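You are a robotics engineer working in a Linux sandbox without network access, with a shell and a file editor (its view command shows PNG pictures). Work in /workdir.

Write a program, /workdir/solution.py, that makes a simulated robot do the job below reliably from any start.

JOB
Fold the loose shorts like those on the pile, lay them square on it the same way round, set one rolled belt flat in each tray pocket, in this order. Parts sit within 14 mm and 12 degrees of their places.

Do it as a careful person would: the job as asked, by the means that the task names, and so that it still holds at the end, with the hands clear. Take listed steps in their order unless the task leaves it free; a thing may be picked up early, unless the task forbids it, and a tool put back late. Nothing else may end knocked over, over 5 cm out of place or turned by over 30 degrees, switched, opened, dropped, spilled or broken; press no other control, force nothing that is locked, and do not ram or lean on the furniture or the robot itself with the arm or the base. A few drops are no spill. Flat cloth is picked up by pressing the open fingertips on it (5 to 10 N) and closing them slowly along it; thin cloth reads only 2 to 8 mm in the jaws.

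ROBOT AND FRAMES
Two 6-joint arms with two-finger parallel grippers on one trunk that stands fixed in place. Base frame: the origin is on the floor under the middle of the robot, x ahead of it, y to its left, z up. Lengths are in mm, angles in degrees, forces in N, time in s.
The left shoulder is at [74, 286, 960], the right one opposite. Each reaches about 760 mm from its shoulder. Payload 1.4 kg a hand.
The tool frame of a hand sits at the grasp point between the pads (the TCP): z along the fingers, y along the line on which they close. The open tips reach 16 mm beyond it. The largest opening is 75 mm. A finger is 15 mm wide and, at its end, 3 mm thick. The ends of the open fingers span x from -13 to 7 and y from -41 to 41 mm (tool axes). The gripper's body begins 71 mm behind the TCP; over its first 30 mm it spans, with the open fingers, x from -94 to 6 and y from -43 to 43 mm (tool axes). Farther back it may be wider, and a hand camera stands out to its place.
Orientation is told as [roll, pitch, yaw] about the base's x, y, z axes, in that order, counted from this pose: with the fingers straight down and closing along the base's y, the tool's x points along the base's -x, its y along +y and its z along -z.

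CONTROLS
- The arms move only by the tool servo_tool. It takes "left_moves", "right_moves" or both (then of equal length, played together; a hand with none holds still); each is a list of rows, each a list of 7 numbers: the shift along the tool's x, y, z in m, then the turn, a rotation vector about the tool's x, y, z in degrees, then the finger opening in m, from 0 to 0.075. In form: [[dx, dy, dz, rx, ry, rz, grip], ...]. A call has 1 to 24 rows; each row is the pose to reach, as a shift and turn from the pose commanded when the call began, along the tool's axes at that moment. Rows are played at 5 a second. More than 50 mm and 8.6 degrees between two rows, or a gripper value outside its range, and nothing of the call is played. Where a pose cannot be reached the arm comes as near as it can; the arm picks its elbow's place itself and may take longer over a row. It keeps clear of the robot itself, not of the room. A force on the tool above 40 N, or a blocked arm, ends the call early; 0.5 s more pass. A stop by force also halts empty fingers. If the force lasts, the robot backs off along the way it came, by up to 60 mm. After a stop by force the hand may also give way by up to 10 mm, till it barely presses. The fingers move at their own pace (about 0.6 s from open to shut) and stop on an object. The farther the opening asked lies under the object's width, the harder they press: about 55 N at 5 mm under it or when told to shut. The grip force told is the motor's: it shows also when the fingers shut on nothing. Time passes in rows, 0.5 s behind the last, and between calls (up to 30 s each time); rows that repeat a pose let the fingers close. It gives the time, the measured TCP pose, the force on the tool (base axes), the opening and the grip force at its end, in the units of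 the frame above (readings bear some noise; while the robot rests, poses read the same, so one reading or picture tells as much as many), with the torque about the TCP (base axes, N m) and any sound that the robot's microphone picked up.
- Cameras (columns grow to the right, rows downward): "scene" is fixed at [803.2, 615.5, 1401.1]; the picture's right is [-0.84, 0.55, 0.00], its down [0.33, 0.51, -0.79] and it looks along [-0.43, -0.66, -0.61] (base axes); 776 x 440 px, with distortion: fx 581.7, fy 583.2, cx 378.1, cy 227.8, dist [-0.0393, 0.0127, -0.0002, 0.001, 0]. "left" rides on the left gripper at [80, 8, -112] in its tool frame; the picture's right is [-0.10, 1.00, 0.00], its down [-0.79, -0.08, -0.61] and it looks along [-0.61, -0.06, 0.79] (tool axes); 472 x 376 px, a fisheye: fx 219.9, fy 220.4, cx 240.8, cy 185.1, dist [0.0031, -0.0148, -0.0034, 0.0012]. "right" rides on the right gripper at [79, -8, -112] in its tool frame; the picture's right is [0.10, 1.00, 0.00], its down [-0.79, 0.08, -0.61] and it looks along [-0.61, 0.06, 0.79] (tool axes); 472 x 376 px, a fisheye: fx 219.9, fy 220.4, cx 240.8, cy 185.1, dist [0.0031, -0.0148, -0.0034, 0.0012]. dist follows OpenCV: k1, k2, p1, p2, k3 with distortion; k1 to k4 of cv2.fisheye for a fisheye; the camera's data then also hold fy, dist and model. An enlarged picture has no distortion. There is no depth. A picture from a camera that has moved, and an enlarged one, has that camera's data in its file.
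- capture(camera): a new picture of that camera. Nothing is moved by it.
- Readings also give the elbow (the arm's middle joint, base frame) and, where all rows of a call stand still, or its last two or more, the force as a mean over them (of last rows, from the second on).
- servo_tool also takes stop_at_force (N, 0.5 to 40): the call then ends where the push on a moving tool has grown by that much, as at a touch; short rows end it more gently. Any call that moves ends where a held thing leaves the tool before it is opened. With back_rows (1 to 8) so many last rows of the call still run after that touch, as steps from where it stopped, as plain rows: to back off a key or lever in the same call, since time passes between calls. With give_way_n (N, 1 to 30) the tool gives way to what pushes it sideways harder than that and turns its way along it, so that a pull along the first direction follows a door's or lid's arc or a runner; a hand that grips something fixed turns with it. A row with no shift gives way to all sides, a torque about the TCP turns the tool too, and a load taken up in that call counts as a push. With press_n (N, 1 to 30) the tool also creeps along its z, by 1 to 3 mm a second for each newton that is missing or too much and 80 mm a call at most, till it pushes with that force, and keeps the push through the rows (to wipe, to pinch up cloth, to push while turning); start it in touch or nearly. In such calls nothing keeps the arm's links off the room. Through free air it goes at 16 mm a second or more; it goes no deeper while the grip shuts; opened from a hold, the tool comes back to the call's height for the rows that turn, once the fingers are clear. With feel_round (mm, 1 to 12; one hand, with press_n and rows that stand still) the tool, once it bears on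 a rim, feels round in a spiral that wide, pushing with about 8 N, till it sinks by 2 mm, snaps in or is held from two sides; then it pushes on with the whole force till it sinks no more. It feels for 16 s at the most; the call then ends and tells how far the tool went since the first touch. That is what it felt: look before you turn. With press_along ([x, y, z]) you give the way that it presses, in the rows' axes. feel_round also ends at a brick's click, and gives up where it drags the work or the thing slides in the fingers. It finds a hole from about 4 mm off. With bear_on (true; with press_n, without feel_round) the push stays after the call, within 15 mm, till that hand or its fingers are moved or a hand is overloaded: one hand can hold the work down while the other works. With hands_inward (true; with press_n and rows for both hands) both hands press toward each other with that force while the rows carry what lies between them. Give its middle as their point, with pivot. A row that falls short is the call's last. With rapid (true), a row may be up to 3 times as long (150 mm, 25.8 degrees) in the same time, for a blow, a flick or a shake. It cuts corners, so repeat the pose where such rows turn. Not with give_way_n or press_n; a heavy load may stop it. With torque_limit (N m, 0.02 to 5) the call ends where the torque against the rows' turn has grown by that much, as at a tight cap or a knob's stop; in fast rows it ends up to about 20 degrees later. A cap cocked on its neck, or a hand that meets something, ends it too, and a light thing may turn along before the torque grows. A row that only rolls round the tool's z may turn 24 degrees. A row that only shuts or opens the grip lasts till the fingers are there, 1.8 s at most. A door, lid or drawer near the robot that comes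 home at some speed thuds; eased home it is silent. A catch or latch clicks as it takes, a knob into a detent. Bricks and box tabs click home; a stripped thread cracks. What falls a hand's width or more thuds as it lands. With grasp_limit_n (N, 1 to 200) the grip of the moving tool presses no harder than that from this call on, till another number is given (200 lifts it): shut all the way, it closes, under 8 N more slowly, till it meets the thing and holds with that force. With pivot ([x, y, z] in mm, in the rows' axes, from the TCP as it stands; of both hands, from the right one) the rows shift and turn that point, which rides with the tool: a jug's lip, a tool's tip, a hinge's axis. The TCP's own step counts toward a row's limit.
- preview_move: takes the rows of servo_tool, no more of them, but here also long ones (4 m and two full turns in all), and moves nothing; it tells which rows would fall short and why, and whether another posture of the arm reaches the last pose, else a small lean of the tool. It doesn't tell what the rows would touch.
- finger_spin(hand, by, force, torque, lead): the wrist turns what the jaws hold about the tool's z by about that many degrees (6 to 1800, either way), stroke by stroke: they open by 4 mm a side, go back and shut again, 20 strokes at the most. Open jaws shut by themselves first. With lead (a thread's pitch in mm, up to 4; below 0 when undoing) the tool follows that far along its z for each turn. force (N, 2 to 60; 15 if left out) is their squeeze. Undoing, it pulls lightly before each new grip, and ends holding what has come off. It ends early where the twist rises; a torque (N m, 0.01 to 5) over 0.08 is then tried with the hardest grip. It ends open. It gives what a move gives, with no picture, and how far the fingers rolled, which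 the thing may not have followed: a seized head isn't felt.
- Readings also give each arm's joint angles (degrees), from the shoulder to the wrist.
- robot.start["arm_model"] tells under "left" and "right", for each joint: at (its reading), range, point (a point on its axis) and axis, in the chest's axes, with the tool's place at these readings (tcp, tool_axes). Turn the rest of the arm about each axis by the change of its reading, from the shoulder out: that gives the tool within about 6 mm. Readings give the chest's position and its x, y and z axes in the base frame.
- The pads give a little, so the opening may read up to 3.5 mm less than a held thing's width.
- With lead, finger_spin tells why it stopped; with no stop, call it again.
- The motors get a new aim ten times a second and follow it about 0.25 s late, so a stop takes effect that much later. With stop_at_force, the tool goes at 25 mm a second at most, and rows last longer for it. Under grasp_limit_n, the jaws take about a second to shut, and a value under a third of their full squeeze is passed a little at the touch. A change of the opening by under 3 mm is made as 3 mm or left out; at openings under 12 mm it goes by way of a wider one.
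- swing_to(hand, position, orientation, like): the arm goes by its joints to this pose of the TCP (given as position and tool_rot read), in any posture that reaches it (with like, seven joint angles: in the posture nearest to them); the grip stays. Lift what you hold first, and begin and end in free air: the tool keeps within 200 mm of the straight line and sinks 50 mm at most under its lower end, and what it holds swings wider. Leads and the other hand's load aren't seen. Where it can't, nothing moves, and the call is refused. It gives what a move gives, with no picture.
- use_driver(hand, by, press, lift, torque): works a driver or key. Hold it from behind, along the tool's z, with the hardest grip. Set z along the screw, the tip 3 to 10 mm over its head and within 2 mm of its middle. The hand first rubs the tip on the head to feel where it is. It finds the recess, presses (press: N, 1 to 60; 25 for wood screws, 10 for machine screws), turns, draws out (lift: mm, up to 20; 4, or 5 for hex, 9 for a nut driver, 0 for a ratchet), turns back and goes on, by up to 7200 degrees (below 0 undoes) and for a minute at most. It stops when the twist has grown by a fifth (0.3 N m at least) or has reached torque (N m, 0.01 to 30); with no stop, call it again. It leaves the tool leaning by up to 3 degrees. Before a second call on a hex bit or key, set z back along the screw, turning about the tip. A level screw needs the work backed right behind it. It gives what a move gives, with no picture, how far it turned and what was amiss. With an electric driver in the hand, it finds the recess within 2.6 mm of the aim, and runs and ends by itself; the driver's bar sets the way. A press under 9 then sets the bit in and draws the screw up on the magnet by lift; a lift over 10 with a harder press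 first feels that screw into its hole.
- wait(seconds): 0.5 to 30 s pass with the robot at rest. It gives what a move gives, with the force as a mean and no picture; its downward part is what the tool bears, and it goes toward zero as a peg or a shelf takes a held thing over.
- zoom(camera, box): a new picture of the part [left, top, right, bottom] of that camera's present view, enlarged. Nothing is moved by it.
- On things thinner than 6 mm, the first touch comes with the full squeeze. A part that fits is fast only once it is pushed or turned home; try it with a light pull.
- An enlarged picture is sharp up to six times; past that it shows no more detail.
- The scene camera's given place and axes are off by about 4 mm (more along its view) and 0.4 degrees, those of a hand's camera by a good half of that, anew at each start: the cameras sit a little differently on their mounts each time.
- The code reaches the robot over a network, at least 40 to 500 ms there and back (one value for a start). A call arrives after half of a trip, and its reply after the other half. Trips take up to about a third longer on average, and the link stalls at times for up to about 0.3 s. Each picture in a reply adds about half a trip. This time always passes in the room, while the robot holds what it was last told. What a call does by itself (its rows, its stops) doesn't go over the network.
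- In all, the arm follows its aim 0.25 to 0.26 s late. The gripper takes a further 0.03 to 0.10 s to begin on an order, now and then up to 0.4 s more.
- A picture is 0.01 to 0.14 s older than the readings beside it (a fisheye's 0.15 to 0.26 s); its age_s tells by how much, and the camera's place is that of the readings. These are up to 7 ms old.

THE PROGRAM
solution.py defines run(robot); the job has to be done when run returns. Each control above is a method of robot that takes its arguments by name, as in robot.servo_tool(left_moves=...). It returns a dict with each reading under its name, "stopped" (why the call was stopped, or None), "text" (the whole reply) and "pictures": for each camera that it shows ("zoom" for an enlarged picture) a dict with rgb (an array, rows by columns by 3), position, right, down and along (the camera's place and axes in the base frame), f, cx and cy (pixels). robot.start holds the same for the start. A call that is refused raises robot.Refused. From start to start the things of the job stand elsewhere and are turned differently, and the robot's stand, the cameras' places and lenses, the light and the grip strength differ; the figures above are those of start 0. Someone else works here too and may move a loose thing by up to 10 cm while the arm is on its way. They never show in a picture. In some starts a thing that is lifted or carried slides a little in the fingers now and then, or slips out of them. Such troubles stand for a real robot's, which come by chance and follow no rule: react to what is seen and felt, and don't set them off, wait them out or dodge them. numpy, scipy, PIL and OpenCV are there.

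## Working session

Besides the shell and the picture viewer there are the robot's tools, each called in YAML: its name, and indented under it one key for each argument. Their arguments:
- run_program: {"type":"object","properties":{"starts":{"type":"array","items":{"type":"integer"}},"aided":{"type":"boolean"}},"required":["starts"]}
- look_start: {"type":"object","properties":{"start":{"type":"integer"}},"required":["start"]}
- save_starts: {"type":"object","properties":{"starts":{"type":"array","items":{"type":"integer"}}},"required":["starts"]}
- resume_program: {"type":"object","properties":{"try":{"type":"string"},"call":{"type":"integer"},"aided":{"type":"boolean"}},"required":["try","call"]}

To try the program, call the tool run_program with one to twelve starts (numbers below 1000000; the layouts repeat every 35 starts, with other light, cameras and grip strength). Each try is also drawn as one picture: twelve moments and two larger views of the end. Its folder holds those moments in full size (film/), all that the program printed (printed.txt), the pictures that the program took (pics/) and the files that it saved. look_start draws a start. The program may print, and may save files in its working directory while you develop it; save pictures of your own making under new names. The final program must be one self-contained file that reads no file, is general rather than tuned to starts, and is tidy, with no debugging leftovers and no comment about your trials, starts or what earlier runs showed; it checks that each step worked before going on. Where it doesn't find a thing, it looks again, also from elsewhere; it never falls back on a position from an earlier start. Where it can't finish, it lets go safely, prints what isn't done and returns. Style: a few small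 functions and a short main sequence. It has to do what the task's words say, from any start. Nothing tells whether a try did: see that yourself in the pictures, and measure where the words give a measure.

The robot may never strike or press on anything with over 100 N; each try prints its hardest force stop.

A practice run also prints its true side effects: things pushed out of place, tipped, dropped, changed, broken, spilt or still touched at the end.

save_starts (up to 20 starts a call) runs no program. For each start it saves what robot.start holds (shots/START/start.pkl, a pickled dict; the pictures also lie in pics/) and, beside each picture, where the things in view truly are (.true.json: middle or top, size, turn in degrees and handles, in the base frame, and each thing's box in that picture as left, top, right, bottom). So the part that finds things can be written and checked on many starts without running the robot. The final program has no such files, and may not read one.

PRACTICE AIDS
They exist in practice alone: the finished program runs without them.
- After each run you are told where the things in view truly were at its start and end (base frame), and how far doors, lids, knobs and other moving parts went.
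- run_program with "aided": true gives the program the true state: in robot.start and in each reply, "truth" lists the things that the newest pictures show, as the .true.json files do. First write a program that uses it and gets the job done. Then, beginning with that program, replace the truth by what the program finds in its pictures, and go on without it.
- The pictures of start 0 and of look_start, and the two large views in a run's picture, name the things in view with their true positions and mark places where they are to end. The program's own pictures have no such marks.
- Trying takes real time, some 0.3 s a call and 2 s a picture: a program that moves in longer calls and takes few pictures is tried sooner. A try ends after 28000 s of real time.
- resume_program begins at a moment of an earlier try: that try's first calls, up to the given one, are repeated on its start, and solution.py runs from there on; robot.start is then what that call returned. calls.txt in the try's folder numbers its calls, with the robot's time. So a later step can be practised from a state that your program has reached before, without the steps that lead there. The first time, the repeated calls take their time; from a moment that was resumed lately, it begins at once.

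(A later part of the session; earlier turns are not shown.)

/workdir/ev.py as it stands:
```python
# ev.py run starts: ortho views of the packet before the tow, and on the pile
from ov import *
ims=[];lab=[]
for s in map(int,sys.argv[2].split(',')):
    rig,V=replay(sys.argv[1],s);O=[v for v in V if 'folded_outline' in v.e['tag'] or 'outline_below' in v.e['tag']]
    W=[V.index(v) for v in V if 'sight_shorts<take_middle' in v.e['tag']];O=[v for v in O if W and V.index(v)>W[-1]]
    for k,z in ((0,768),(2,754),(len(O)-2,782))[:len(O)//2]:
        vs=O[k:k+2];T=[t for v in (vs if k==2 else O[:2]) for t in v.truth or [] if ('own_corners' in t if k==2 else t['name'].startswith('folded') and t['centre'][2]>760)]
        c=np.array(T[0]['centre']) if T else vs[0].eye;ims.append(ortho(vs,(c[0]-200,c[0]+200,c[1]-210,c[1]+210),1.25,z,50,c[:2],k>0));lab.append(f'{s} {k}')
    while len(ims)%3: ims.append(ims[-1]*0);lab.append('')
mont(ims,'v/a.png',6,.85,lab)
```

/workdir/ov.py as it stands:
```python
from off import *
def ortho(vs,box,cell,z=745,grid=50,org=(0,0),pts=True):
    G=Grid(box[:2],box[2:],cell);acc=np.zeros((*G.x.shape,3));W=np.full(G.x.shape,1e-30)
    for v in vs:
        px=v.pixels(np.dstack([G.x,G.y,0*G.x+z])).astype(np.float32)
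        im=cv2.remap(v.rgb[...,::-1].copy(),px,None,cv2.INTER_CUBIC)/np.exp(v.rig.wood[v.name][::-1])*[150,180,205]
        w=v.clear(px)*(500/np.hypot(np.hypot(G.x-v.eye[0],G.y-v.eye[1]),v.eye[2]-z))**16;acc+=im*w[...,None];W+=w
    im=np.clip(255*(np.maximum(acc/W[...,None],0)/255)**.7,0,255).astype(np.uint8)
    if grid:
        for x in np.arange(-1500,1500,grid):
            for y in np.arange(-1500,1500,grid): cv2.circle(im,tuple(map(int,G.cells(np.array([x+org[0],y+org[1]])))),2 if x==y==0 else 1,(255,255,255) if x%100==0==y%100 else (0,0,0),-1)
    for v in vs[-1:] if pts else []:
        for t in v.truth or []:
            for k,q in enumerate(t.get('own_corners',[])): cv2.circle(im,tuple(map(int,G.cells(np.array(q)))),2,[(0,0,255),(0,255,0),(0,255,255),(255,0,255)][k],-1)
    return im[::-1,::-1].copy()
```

```bash
cd /workdir; cat runs/099_start158/calls.txt | cut -c1-260 | sed -n 28,60p; for s in 151 152 153 156 160 162 163 164 167 168; do echo == $s; grep -E "RESULT|TROUBLE|find_loose|!!|Error" runs/099_start$s/out.txt | cut -c1-250; done
```

```text
28 37.5 s capture
29 39.6 s swing_to
30 41.1 s wait
31 41.5 s capture
32 43.5 s swing_to
33 45.0 s wait
34 45.4 s capture
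35 47.5 s swing_to
36 49.0 s wait
37 49.5 s capture
38 51.5 s swing_to
39 53.0 s wait
40 53.5 s capture
41 54.9 s servo_tool
42 56.4 s swing_to
43 58.4 s swing_to
44 59.9 s wait
45 60.4 s capture
46 62.4 s swing_to
47 63.9 s wait
48 64.3 s capture
49 66.2 s swing_to
50 67.7 s wait
51 68.2 s capture
52 70.1 s swing_to
53 71.6 s wait
54 72.1 s capture
55 74.0 s swing_to
56 75.5 s wait
57 76.0 s capture
58 78.1 s swing_to
59 79.6 s wait
60 80.1 s capture
== 151
351 find_loose_corner ( ) -> ([378.  24. 740.] 74.6)
371 find_loose_corner ( ) -> ([396.  64. 740.] 9.6)
392 find_loose_corner ( ) -> ([374.  38. 740.] 70.6)
RESULT centre [-9, 34, 19] corners [[112, 176, 2], [-130, 142, 30], [-107, -121, 10], [62, -145, 20]] own [[79, -114, 29], [62, -145, 20], [118, 7, 47], [122, 3, 17]] neck [111, 171, 10] 815.0 0.3 [478.0, 658.0, 764.0] -81.0
== 152
323 find_loose_corner ( ) -> ([384.   2. 740.] 100.0)
343 find_loose_corner ( ) -> ([402.  -8. 740.] 100.0)
RESULT centre [-5, 28, 19] corners [[114, 167, 9], [-121, 147, 24], [-112, -110, 15], [107, -127, 8]] own [[108, -116, 16], [81, -145, 9], [110, 11, 57], [121, -1, 25]] neck [116, 158, 14] 823.0 0.3 [556.0, 660.0, 764.0] -88.0
== 153
266 find_loose_corner ( ) -> ([380.  38. 740.] 51.7)
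284 find_loose_corner ( ) -> (None 0)
302 find_loose_corner ( ) -> (None 0)
322 find_loose_corner ( ) -> (None 0)
341 find_loose_corner ( ) -> (None 0)
362 find_loose_corner ( ) -> (None 0)
380 find_loose_corner ( ) -> ([398. -12. 740.] 100.0)
   !! 460.9 servo_tool stopped in row 4 (right hand): the held thing left the tool; the commanded pose is now the measured one []
RESULT centre [-6, 33, 20] corners [[108, 175, 12], [-122, 150, 22], [-102, -125, 19], [96, -121, 13]] own [[95, -111, 22], [68, -149, 20], [126, 1, 49], [105, 8, 13]] neck [108, 175, 12] 814.0 0.3 [626.0, 643.0, 764.0] -91.0
== 156
285 find_loose_corner ( ) -> ([394.  18. 740.] 60.7)
303 find_loose_corner ( ) -> ([364.  38. 740.] 5.8)
322 find_loose_corner ( ) -> ([388.  14. 740.] 100.0)
   !! 333.1 servo_tool stopped in row 6 (right hand): the held thing left the tool; the commanded pose is now the measured one []
RESULT centre [-2, 36, 20] corners [[-128, 139, 38], [-108, -114, 15], [94, -131, -1], [118, 179, 5]] own [[99, -123, 7], [63, -124, 21], [129, 19, 53], [128, -3, 21]] neck [118, 179, 5] 817.0 0.3 [493.0, 676.0, 764.0] -113.0
== 160
315 find_loose_corner ( ) -> ([374.  16. 740.] 89.1)
334 find_loose_corner ( ) -> (None 0)
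353 find_loose_corner ( ) -> ([354.  20. 740.] 1.9)
373 find_loose_corner ( ) -> ([392.  18. 740.] 100.0)
   !! 494.2 servo_tool stopped in row 6 (left hand): the held thing left the tool; the commanded pose is now the measured one []
RESULT centre [-8, 41, 19] corners [[-121, 160, 22], [-111, -124, 16], [73, -116, 20], [119, 183, 5]] own [[75, -105, 26], [45, -142, 21], [135, 14, 59], [127, 7, 27]] neck [119, 183, 5] 823.0 0.31 [526.0, 652.0, 764.0] -108.0
== 162
286 find_loose_corner ( ) -> ([376.  38. 740.] 68.7)
304 find_loose_corner ( ) -> ([408.  64. 740.] 25.6)
323 find_loose_corner ( ) -> ([370.  40. 740.] 52.5)
RESULT centre [-1, 26, 19] corners [[126, 162, 21], [-116, 153, 31], [-107, -129, 20], [79, -146, 19]] own [[85, -133, 21], [57, -160, 12], [133, -8, 40], [117, -6, 17]] neck [126, 162, 21] 812.0 0.3 [405.0, 736.0, 764.0] -78.0
== 163
268 find_loose_corner ( ) -> ([386.  20. 740.] 86.4)
287 find_loose_corner ( ) -> (None 0)
305 find_loose_corner ( ) -> (None 0)
324 find_loose_corner ( ) -> ([378.  22. 740.] 100.0)
RESULT centre [-16, 41, 20] corners [[109, 176, 7], [-134, 150, 39], [-134, -108, 8], [106, -100, 20]] own [[106, -100, 20], [33, -140, 20], [116, 17, 47], [111, -1, 36]] neck [109, 176, 7] 815.0 0.31 [549.0, 561.0, 764.0] -91.0
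== 164
296 find_loose_corner ( ) -> ([386.  38. 740.] 61.4)
314 find_loose_corner ( ) -> (None 0)
332 find_loose_corner ( ) -> (None 0)
352 find_loose_corner ( ) -> ([382.  10. 740.] 100.0)
RESULT centre [-14, 33, 19] corners [[110, 171, 14], [-125, 156, 21], [-126, -104, 20], [63, -147, 19]] own [[88, -119, 21], [63, -147, 19], [114, 2, 35], [88, 3, 15]] neck [110, 171, 14] 811.0 0.3 [544.0, 622.0, 764.0] -78.0
== 167
351 find_loose_corner ( ) -> ([384.  20. 740.] 95.3)
370 find_loose_corner ( ) -> ([406.  -4. 740.] 100.0)
RESULT centre [-1, 41, 20] corners [[105, 189, 8], [-137, 152, 24], [-105, -114, 18], [115, -100, 1]] own [[118, -88, 5], [85, -133, 6], [120, 17, 60], [120, 22, 24]] neck [107, 179, 11] 824.0 0.3 [487.0, 839.0, 764.0] -92.0
== 168
319 find_loose_corner ( ) -> ([388.  18. 740.] 84.8)
338 find_loose_corner ( ) -> (None 0)
356 find_loose_corner ( ) -> ([396.  42. 740.] 0.6)
376 find_loose_corner ( ) -> ([382.  40. 740.] 66.0)
RESULT centre [-10, 20, 20] corners [[-120, 143, 20], [-131, -132, 16], [55, -140, 13], [140, 137, 27]] own [[57, -132, 24], [26, -159, 19], [123, -35, 47], [134, -25, 31]] neck [140, 137, 27] 815.0 0.31 [476.0, 665.0, 764.0] -96.0
```

```bash
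cd /workdir; python3 ev.py 099 151 152 153 156 160 162 163 164 167 168 2>&1 | tail -15; sed -n 1,30p runs/095_start88/out.txt | cut -c1-220; cat x11.py; cat dev.py | head -120
```

```text
== survey t 0 real 1
== find_cloth t 102.1 real 158
== clear_table t 138.3 real 177
== take_corner t 304.0 real 287
336 pinch ( left [454.6 453.3 740. ] R 36) -> True
      w 2.5 30.2
== draw_out t 337.6 real 383
== catch_corner t 350.0 real 449
374 pinch ( right [387.1  30.5 740. ] R 36) -> True
      w 2.4 8.0
== lay_out t 373.9 real 576
== take_spine t 392.0 real 659
412 find_spine ( ) -> ([688.4 119.6 740. ] [326.1 119.  740. ] 1.5)
433 pinch ( right [326.1 119.  740. ] R 75) -> True
      w 0.0 3.4
454 pinch ( right [326.3 112.  740. ] R 72) -> True
      w 0.0 6.5
475 pinch ( left [688.4 119.6 740. ] R 65) -> True
      w 5.1 6.2
== fold_along t 475.0 real 954
== take_middle t 495.9 real 1058
     sc 5 l e=[-2.5 -0.5 -0.9] F=[-2.  -1.3  1.1] T=-1.8 r e=[ 0.6 -0.3  0.9] F=[-3.   0.2  1.2] T=-0.0
     sc 8 l e=[ 0.1  7.  -3.1] F=[2.3 4.2 1.9] T=-1.8 r e=[ 2.7 -3.5 -1.1] F=[-3.1 -2.7  1.8] T=-4.6
523 scoop ( {left:([472.  294.6 741. ] R) right:([512.6  38.4 739. ] R)} 45 36) -> None
      w 4.3 4.3
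== fold_across t 523.2 real 1106
== take_packet t 537.4 real 1193
553 lie_of (..) -> ([411.1 795.9 740. ] 22.6 [272.9 300.8])
565 lie_of (..) -> ([490.4 139.9 740. ] 3.0 [269.4 281.2])
     sc 5 l e=[-0.3  0.1 -0.6] F=[-0.4 -1.1  1.2] T=-1.8
for n in 'lie_of find_spine raised_belts set_aside share_below find_loose_corner'.split(): traced(n)
for n in 'pinch scoop'.split(): traced(n,widths)
REF={}
def shorts_truth(*vs):
    for v in vs:
        for t in v.truth or []:
            if 'own_corners' in t: return t
_move=Rig.move
def move(s,targets,**k):
    r=_move(s,targets,**k);import sys
    if sys._getframe(1).f_code.co_name=='scoop' and (k.get('hold') and k.get('rows')):
        print('     sc',k.get('rows'),*[f"{h.name[0]} e={h.pose()[0]-h.goal[0]} F={np.array(NOW['r'][h.name+'_wrist_force'])} T={h.trim[2]:.1f}" for h in targets])
    return r
Rig.move=move
_turn=sight_turn
def sight_turn(view,pile,shape,held,expected):
    a=_turn(view,pile,shape,held,expected);t=shorts_truth(view)
    if t and 'P' in REF:
        P=np.array(t['own_corners']+[t['neck']])@[1,1j,0];Q=REF['P'];r=((P-P.mean())*(Q-Q.mean()).conj()).sum()
        print('turn expected %.1f seen %.1f rigid %.1f'%(expected,a,np.degrees(np.angle(r))),held)
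    else: print('turn expected %.1f seen %.1f'%(expected,a))
    return a
_folded=outline_below
def outline_below(rig,world,middle,z):
    o=_folded(rig,world,middle,z);T=[t for e in LOG[-2:] for t in e['truth'] or []];s=[t for t in T if 'own_corners' in t]
    if s and z<760: REF['P']=np.array(s[0]['own_corners']+[s[0]['neck']])@[1,1j,0]
    return o
_leave=leave_packet
def leave_packet(rig,world):
    try: _leave(rig,world)
    except Trouble as e: print('TROUBLE',e)
    try: scene(rig,world.pile,480)
    except Exception: pass
    T=[t for e in LOG[:-4:-1] for t in e['truth'] or []];s=[t for t in T if 'own_corners' in t];p=[t for t in T if t['name'].startswith('folded') and t['centre'][2]>758]
    if s and p:
        s,p=s[0],p[0];R=turn('z',p['yaw']+90);f=lambda k:((np.array(s[k])-p['centre'])@R).round().astype(int).tolist()
        print('RESULT centre',f('centre'),'corners',f('corners'),'own',f('own_corners'),'neck',f('neck'),s['top_z'],s['lies_open'],p['centre'],p['yaw'])
def run(robot): steps(robot,survey,find_cloth,clear_table,*FOLDING,take_packet,tow,leave_packet,fill_tray)


# ======== development wrapper
import pickle,time,traceback
np.set_printoptions(precision=1,suppress=True,linewidth=200)
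import builtins
def print(*a): builtins.print(*a,file=open('out.txt','a'),flush=True)
LOG=[];STATES=[];NOW={'t':0};T0=time.time()
_call,_look=Rig.call,Rig.look
def call(s,control,**a):
    r=_call(s,control,**a);NOW['t']=r.get('time_s',NOW['t']);NOW['r']=r
    ex=[l[:170] for l in r['text'].split('\n') if l and not l.startswith(('left_','right_','chest','time_s','left joints','right joints','truth','stops so far','hardest','stopped in'))] if control in('servo_tool','swing_to') else []
    if ex or r.get('stopped'): print('   !!',NOW['t'],control,r.get('stopped'),ex)
    return r
def look(s,hand=None,box=None):
    v=View(s,hand,s.call('zoom',camera=hand.name if hand else 'scene',box=box)['pictures']['zoom']) if box else _look(s,hand);r=NOW['r'];pic=dict(r['pictures']['zoom' if box else v.name])
    import sys;f=sys._getframe(1);tag=f.f_code.co_name+'<'+f.f_back.f_code.co_name
    e=dict(pic=pic,cam=v.name,q=v.q,opening=v.opening,truth=r.get('truth'),t=NOW['t'],tag=tag,cal=(s.left.errors,s.right.errors,s.mounts,s.wood),pose={h.name:h.pose() for h in s.hands})
    pic['rgb']=cv2.imencode('.png',pic['rgb'])[1]
    LOG.append(e);open('log.pkl','ab').write(pickle.dumps(e));v.truth=r.get('truth');v.index=len(LOG)-1
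    return v
Rig.call,Rig.look=call,look
def say(rig,tag,*hs):
    for h in hs or rig.hands:
        p,R=h.pose();print(f"{tag} t={NOW['t']} {h.name[0]} p={p} e={p-h.goal[0]} re={twist(R@h.goal[1].T)} w={h.width} q={h.q.astype(int)}")
def mark(rig,world,name):
    st=dict(hands=[h.__dict__ for h in rig.hands],mounts=rig.mounts,wood=rig.wood,scores=rig.scores,world=world.__dict__)
    STATES.append((name,NOW['t'],pickle.dumps(st)));pickle.dump(STATES,open('states.pkl','wb'));print('==',name,'t',NOW['t'],'real',int(time.time()-T0))
def restore(robot):
    import zlib,base64
    st=pickle.loads(zlib.decompress(base64.b64decode(STATE[min(STATE,key=lambda t:abs(t-robot.start['time_s']))])));rig=Rig.__new__(Rig);rig.robot=robot;rig.mounts=st['mounts'];rig.wood=st['wood'];rig.scores=st['scores']
    rig.left,rig.right=rig.hands=tuple(Hand.__new__(Hand) for _ in 'lr')
    for h,d in zip(rig.hands,st['hands']): h.__dict__=d
    world=World();world.__dict__.update(st['world']);return rig,world
def steps(robot,*fs):
    rig,world=restore(robot) if STATE else (Rig(robot),World())
    names=[f.__name__ for f in fs]
    try:
        for f in fs[names.index(FROM) if FROM in names else 0:]:
            mark(rig,world,f.__name__);f(rig,world)
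        mark(rig,world,'end')
    except Exception: print(traceback.format_exc()[-1500:]);builtins.print(traceback.format_exc()[-150:])
    rig.look()
def traced(name,after=None):
    f=globals()[name]
    def g(*a,**k):
        r=f(*a,**k)
        short=lambda x: x.name if isinstance(x,Hand) else '' if isinstance(x,(Rig,World,View)) else 'R' if getattr(x,'shape',0)==(3,3) else '..' if getattr(x,'size',0)>24 else '('+' '.join(map(short,x))+')' if isinstance(x,(tuple,list)) else '{'+' '.join(short(k)+':'+short(v) for k,v in x.items())+'}' if isinstance(x,dict) else f'{x:.1f}' if isinstance(x,float) else str(x)
        print(f"{NOW['t']:.0f} {name}",short(a),'->',short(r))
        if after: after(*a)
        return r
    globals()[name]=g
def scene(rig,p,size):
    "enlarged scene picture round a point"
    v=View(rig,None,SCENE[0]);c=v.pixels(np.array(p,float));r=size/2*v.focus[0]/np.linalg.norm(v.eye-p);H,W=v.rgb.shape[:2]
    return rig.look(None,[int(max(0,c[0]-r*1.3)),int(max(0,c[1]-r*.8)),int(min(W,c[0]+r*1.3)),int(min(H,c[1]+r*.8))])
SCENE=[]
_steps=steps
def steps(robot,*fs):
    SCENE.append(robot.capture(camera='scene')['pictures']['scene']);_steps(robot,*fs)
def cloth_truth(*vs):
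    for v in vs:
        for t in v.truth or []:
            if 'own_corners' in t: return np.array(t['own_corners'])
def widths(rig,*a): print('      w',rig.left.width,rig.right.width)
```

View /workdir/v/a.png

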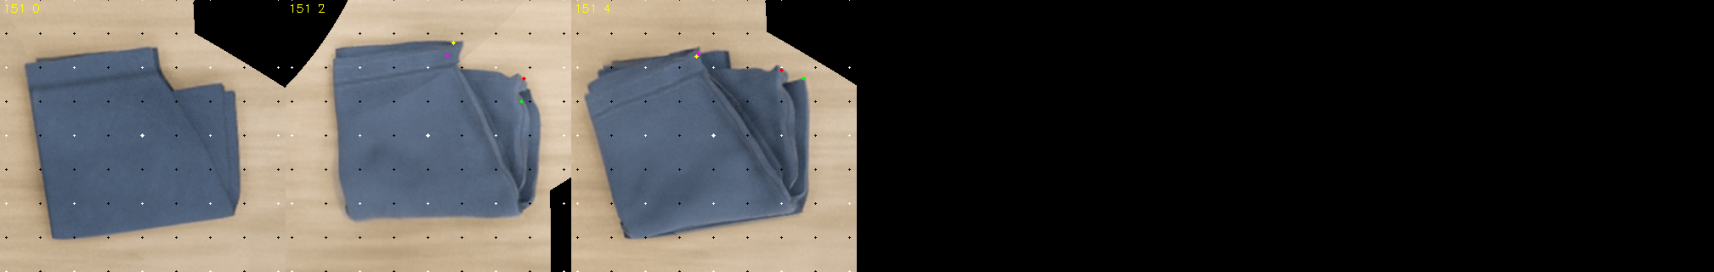

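```bash
cd /workdir; cat ev.py; cat fe.py; cat src/e_pile.py; cat src/f_main.py
```

```text
# ev.py run starts: ortho views of the packet before the tow, and on the pile
from ov import *
ims=[];lab=[]
for s in map(int,sys.argv[2].split(',')):
    rig,V=replay(sys.argv[1],s);O=[v for v in V if 'folded_outline' in v.e['tag'] or 'outline_below' in v.e['tag']]
    W=[V.index(v) for v in V if 'sight_shorts<take_middle' in v.e['tag']];O=[v for v in O if W and V.index(v)>W[-1]]
    for k,z in ((0,768),(2,754),(len(O)-2,782))[:len(O)//2]:
        vs=O[k:k+2];T=[t for v in (vs if k==2 else O[:2]) for t in v.truth or [] if ('own_corners' in t if k==2 else t['name'].startswith('folded') and t['centre'][2]>760)]
        c=np.array(T[0]['centre']) if T else vs[0].eye;ims.append(ortho(vs,(c[0]-200,c[0]+200,c[1]-210,c[1]+210),1.25,z,50,c[:2],k>0));lab.append(f'{s} {k}')
    while len(ims)%3: ims.append(ims[-1]*0);lab.append('')
mont(ims,'v/a.png',6,.85,lab)
# fe.py run starts : spread, packet, and result with the pile's outline, for final runs
from fv import *
ims=[];lab=[]
for s in map(int,sys.argv[2].split(',')):
    rig,V=fviews(sys.argv[1],s);L=[v for v in V.values() if v.name=='left'];R=[v for v in V.values() if v.name=='right']
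    T=[t for t in json.load(open(glob.glob(f'shots/{s%35}/pics/*scene.true.json')[0])) if t['name'].startswith('folded') and t['centre'][2]>760] if 0 else None
    pairs=[(a,b) for a in L for b in R if b.n-a.n==2]
    if len(pairs)<2: continue
    after=[v for v in L if v.n>pairs[-1][0].n]
    w=World();w.pile_area=np.zeros(BENCH.x.shape,bool);c=(after[0].eye+after[1].eye)/2;w.pile=c
    o=outline_in(w,after[:2],c+[80,80,0],764);m,h,sz=lie_of(o);w.pile=m
    m2,h2,sz2=lie_of(outline_in(w,after[-2:],m,782))
    print(s,'pile',m[:2].round(),round(h,1),sz.round(),'result',((m2-m)@turn('z',h))[:2].round(),round(h2-h,1),(sz2-sz).round())
    y=(pairs[0][0].eye[1]+pairs[0][1].eye[1])/2
    ims.append(ortho(pairs[0],(150,790,y-370,y+370),2.0,744,0,pts=False))
    p=middle_of(outline_in(w,after[-4:-2],at((500,130)),754))
    ims.append(ortho(after[-4:-2],(p[0]-200,p[0]+200,p[1]-231,p[1]+231),1.25,754,0,pts=False))
    box=(m[0]-200,m[0]+200,m[1]-231,m[1]+231);im=ortho(after[-2:],box,1.25,782,0,pts=False)[::-1,::-1].copy()
    cv2.polylines(im,[Grid(box[:2],box[2:],1.25).cells(o)],True,(0,0,255),1);ims.append(im[::-1,::-1].copy());lab+=[str(s)]*3
mont(ims,'v/a.png',6,.85,lab)
# ---------------------------------------------------------------- onto the pile

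def lie_of(outline):
    """Middle, heading and size of folded shorts that have their folds toward the robot and on the left."""
    def slant(side):
        first, last = (rim(outline, middle_of(outline) + s * way(side + 90), side) for s in (-85, 85))
        return wrap(heading_of(last - first) - side - 90)

    heading = 0
    for _ in range(4):
        heading += (slant(heading + 90) + slant(heading + 180)) / 2
    axes = turn('z', heading)[:2, :2]
    low, high = (outline @ axes).min(0), (outline @ axes).max(0)
    return at(axes @ (low + high) / 2), heading, high - low


def left_to_go(path):
    return np.r_[np.cumsum(np.hypot(*np.diff(path, axis=0).T)[::-1])[::-1], 0]


def trail(path, heading):
    """The headings that a towed packet takes: it swings into line fast on the table, slowly on the pile."""
    headings = [heading]
    for step, on_table in zip(np.diff(path, axis=0), np.interp(left_to_go(path), [100, 400], [0, 1])):
        share, course = np.degrees(np.hypot(*step) / (200 - 100 * on_table)), heading_of(step) + 13 * on_table
        middle = headings[-1] + share / 2 * np.sin(np.radians(course - headings[-1]))
        headings.append(headings[-1] + share * np.sin(np.radians(course - middle)))
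    return np.array(headings)


def plan_tow(hand, start, heading, goal, final):
    """A path for the held corner, with the headings, that brings the packet to the goal at the final heading."""
    shares = np.linspace(0, 1, 25)

    def path(knots):
        return CubicSpline(shares[::6], [start[:2], *knots.reshape(4, 2)])(shares)

    def misses(knots):
        points = path(knots)
        headings, steps = trail(points, heading), np.diff(points, axis=0).T
        steering, lengths = wrap(heading_of(steps) - headings[:-1]), np.hypot(*steps)
        middle_miss = points[-1] - goal[:2] - 180 * (way(headings[-1]) - way(final))[:2]
        return np.r_[middle_miss, 3 * (headings[-1] - final), (0.01 + 0.03 * shares[1:] ** 2) * steering,
                     0.5 * np.maximum(abs(steering) - 60, 0), 0.03 * lengths, 0.2 * np.diff(lengths),
                     2 * np.maximum(np.hypot(*(points - hand.base[:2]).T) - 756, 0)]

    lead = apart(start, goal) / 3 * way(final)[:2]
    guess = [start[:2] + (goal[:2] - start[:2]) * s - 4 * s * (1 - s) * lead for s in (0.25, 0.5, 0.75, 1)]
    points = path(least_squares(misses, np.ravel(guess), max_nfev=60).x)
    return points, trail(points, heading)


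def flat_grip(hand, point, heading):
    """The pose with flat jaws at the point, the fingers as near to the heading as the reach allows."""
    radius, bearing = hand.radius(point), hand.bearing(point)
    swing = np.interp(radius, [480, 600, 700, 750], [60, 45, 25, 8])
    bank = np.interp(radius, [340, 480, 600, 700, 750], [35, 50, 62, 70, 76])
    rotation = lean_on(bearing + np.clip(heading - bearing, -swing, 26) + 90, -1, bank, 0)
    return point - 10 * rotation[:, 2], rotation


def silhouette(grid, view, outline, floor, thickness):
    """The table that a flat thing hides from a view."""
    scales = [(view.eye[2] - TABLE) / (view.eye[2] - floor - share * thickness) for share in (0, 0.5, 1)]
    casts = [view.eye[:2] + (outline - view.eye[:2]) * np.reshape(scale, (-1, 1)) for scale in scales]
    return np.any([grid.fill(cast) for cast in casts], axis=0)


def watch_tow(rig, world):
    """A picture of the towed packet and the pile from the right hand, held high beside them."""
    share = np.interp(world.pile[1], [430, 850], [0, 1])
    rig.swing(rig.right, np.array([30, 30, 55, 30, 55, -112]) + share * np.array([35, 0, 0, -5, 25, 0]))
    return rig.look(rig.right)


def sight_turn(view, pile, shape, held, expected):
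    """How far a shape has turned about the held point: the best match of its and the pile's silhouette."""
    grid = Grid((held[0] - 250, held[0] + 450), (held[1] - 480, held[1] + 300), 3.0)
    *colours, seen = grid.sample(view, TABLE)
    evidence = np.pad(seen * (1.0 * is_cloth(*colours) - is_wood(*colours)), 12).astype(np.float32)
    under, beside = silhouette(grid, view, pile, TABLE + 4, 26), grid.clearance(~grid.fill(pile))
    slips = np.hypot(*np.mgrid[-12:13, -12:13]) ** 2

    def match(angle):
        outline = held[:2] + shape @ turn('z', angle)[:2, :2].T
        columns, rows = np.clip(grid.cells(outline), 0, np.subtract(beside.shape[::-1], 1)).T
        floor = np.maximum(np.interp(beside[rows, columns], [0, 70], [PILE_TOP, TABLE]),
                           held[2] - 8 - 0.4 * np.linalg.norm(shape, axis=1))
        hidden = (under | silhouette(grid, view, outline, floor + 4, 18)).astype(np.float32)
        return (cv2.matchTemplate(evidence, hidden, cv2.TM_CCORR) - 1.25 * slips).max() - 0.1 * (angle - expected) ** 2

    return max(expected + np.arange(-25, 26), key=match)


def take_packet(rig, world):
    """The left hand takes the folded shorts by their near left corner."""
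    hand = rig.left
    rig.move({rig.right: (None, None, 0)})
    rig.rest(rig.right)
    world.pile_outline = outline_below(rig, world, world.pile, PILE_TOP - 8)
    place, facing, _ = lie_of(world.pile_outline)
    for _ in range(TRIES):
        outline = outline_below(rig, world, world.packet, TABLE + 14)
        middle, heading, size = lie_of(outline)
        for inset in range(45, 95, 5):
            edge = rim(outline, middle + (size[1] / 2 - inset) * way(heading + 90), heading + 180)
            held = edge + 12 * way(heading)
            goal = place + turn('z', facing - heading) @ (held - middle) + turn('z', facing) @ [4, 10, 0]
            if hand.radius(goal) < 750:
                break
        rotation = flat_grip(hand, edge, heading + 35)[1]
        rig.swing(hand, hand.posture(at(edge, 930), rotation))
        edges = {hand: (edge + 3 * UP, rotation)}
        scoop(rig, edges, 70, 8)
        if holds(hand, 2.4):
            pull = heading + heading_of((-88, 150 - inset))
            lead = 0.35 * (inset - 45)  # held farther from its corner, the packet turns farther than it seems to
            world.tow = held, goal, pull, facing - heading - lead, 0.93 * (outline[::4] - held[:2])
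            return
        withdraw(rig, edges, 70, 16)
    raise Trouble('the folded shorts could not be taken up')


def tow(rig, world):
    """Tow the folded shorts onto the pile in legs, steering by how they are seen to turn."""
    hand, (point, goal, pull, final, shape) = rig.left, world.tow
    fingers, turned = heading_of(hand.goal[1][:, 2]), 0
    for rest in (430, 280, 170, 85, 0):
        points, headings = plan_tow(hand, point, pull + turned, goal, pull + final)
        to_go = left_to_go(points)
        leg = [i for i in range(1, len(points)) if to_go[i] >= rest][::-int(np.ceil(24 / to_go[-2]))][::-1]
        if not leg:
            continue
        heights = np.interp(to_go, [0, 80], [PILE_TOP + 26, PILE_TOP + 38])
        path = [flat_grip(hand, at(points[i], heights[i]), fingers + headings[i] - pull) for i in leg]
        rig.move({hand: path}, step=45, hold=1, load=0.7)
        rig.settle(hand, within=4 if rest else 2)
        check_hold(hand)
        if rest:
            point = at(points[leg[-1]], heights[leg[-1]])
            view, expected = watch_tow(rig, world), headings[leg[-1]] - pull
            turned = 0.25 * expected + 0.75 * sight_turn(view, world.pile_outline[::4], shape, point, expected)


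def leave_packet(rig, world):
    """Draw the fingers off the folded shorts, and see that they lie square on the pile."""
    hand, (place, facing, size) = rig.left, lie_of(world.pile_outline)
    rig.move({hand: (hand.goal[0] - 6 * UP, None)}, load=0)
    rig.move({hand: (None, None, 28)}, rows=2, hold=1)
    clear = hand.goal[0] - 45 * hand.goal[1][:, 2] - 25 * way(facing)
    rig.move({hand: [(clear, None), (clear + 80 * UP, None)]})
    hand.trim = np.zeros(3)
    rig.rest(rig.right)
    middle, heading, extent = lie_of(outline_below(rig, world, world.pile, PILE_TOP + 10))
    rig.rest(hand)
    if apart(middle, place) > 20 or abs(heading - facing) > 12 or (extent - size).max() > 35:
        raise Trouble('the shorts do not lie square on the pile')
# ---------------------------------------------------------------- the job

def let_go(rig):
    """Set down what the hands hold, open them and take them clear."""
    for hand in rig.hands:
        hand.restart()
        if hand.grip == 0 and hand.width > 1:
            rig.move({hand: (at(hand.goal[0], min(hand.goal[0][2], 810)), None)}, step=25)
    rig.move({hand: (None, None, min(75, hand.width + 25)) for hand in rig.hands}, hold=1)
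    rig.rest(*rig.hands)


def attempt(rig, world, goal, steps):
    """Take the steps toward a goal. Tells whether they all worked."""
    try:
        for step in steps:
            step(rig, world)
        return True
    except (Trouble, rig.robot.Refused) as trouble:
        print(f'Not done: {goal} ({trouble}).')
        let_go(rig)
        return False


FOLDING = [take_corner, draw_out, catch_corner, lay_out, take_spine, fold_along, take_middle, fold_across]


def run(robot):
    rig, world = Rig(robot), World()
    if attempt(rig, world, 'the shorts and the belts', [survey, find_cloth]):
        attempt(rig, world, 'folding and stacking the shorts', [clear_table, *FOLDING, take_packet, tow, leave_packet])
        attempt(rig, world, 'filling the tray', [fill_tray])
```

```bash
cd /workdir; python3 ev.py 099 152,153,156,160,162,163,164,167,168,189 2>&1 | tail -15; ls runs/099_start158; grep -n "servo_tool" runs/099_start158/calls.txt | sed -n 1,30p | cut -c1-200
```

```text
calls.txt
film
film.png
log.pkl
out.txt
pics
printed.txt
solution.py
states.pkl
2:2 2.2 s servo_tool
3:3 3.4 s servo_tool
41:41 54.9 s servo_tool
76:76 101.9 s servo_tool
78:78 105.9 s servo_tool
81:81 111.1 s servo_tool
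84:84 130.1 s servo_tool
89:89 138.1 s servo_tool
92:92 143.1 s servo_tool
95:95 147.6 s servo_tool
98:98 153.2 s servo_tool
101:101 158.5 s servo_tool
104:104 162.3 s servo_tool
105:105 163.5 s servo_tool
106:106 165.1 s servo_tool
107:107 166.6 s servo_tool
109:109 171.4 s servo_tool
112:112 176.9 s servo_tool
115:115 180.5 s servo_tool
116:116 181.7 s servo_tool
117:117 183.3 s servo_tool
118:118 184.7 s servo_tool
120:120 189.6 s servo_tool
123:123 195.0 s servo_tool
126:126 198.8 s servo_tool
127:127 200.1 s servo_tool
128:128 201.7 s servo_tool
129:129 203.1 s servo_tool
131:131 207.9 s servo_tool
134:134 213.4 s servo_tool
```

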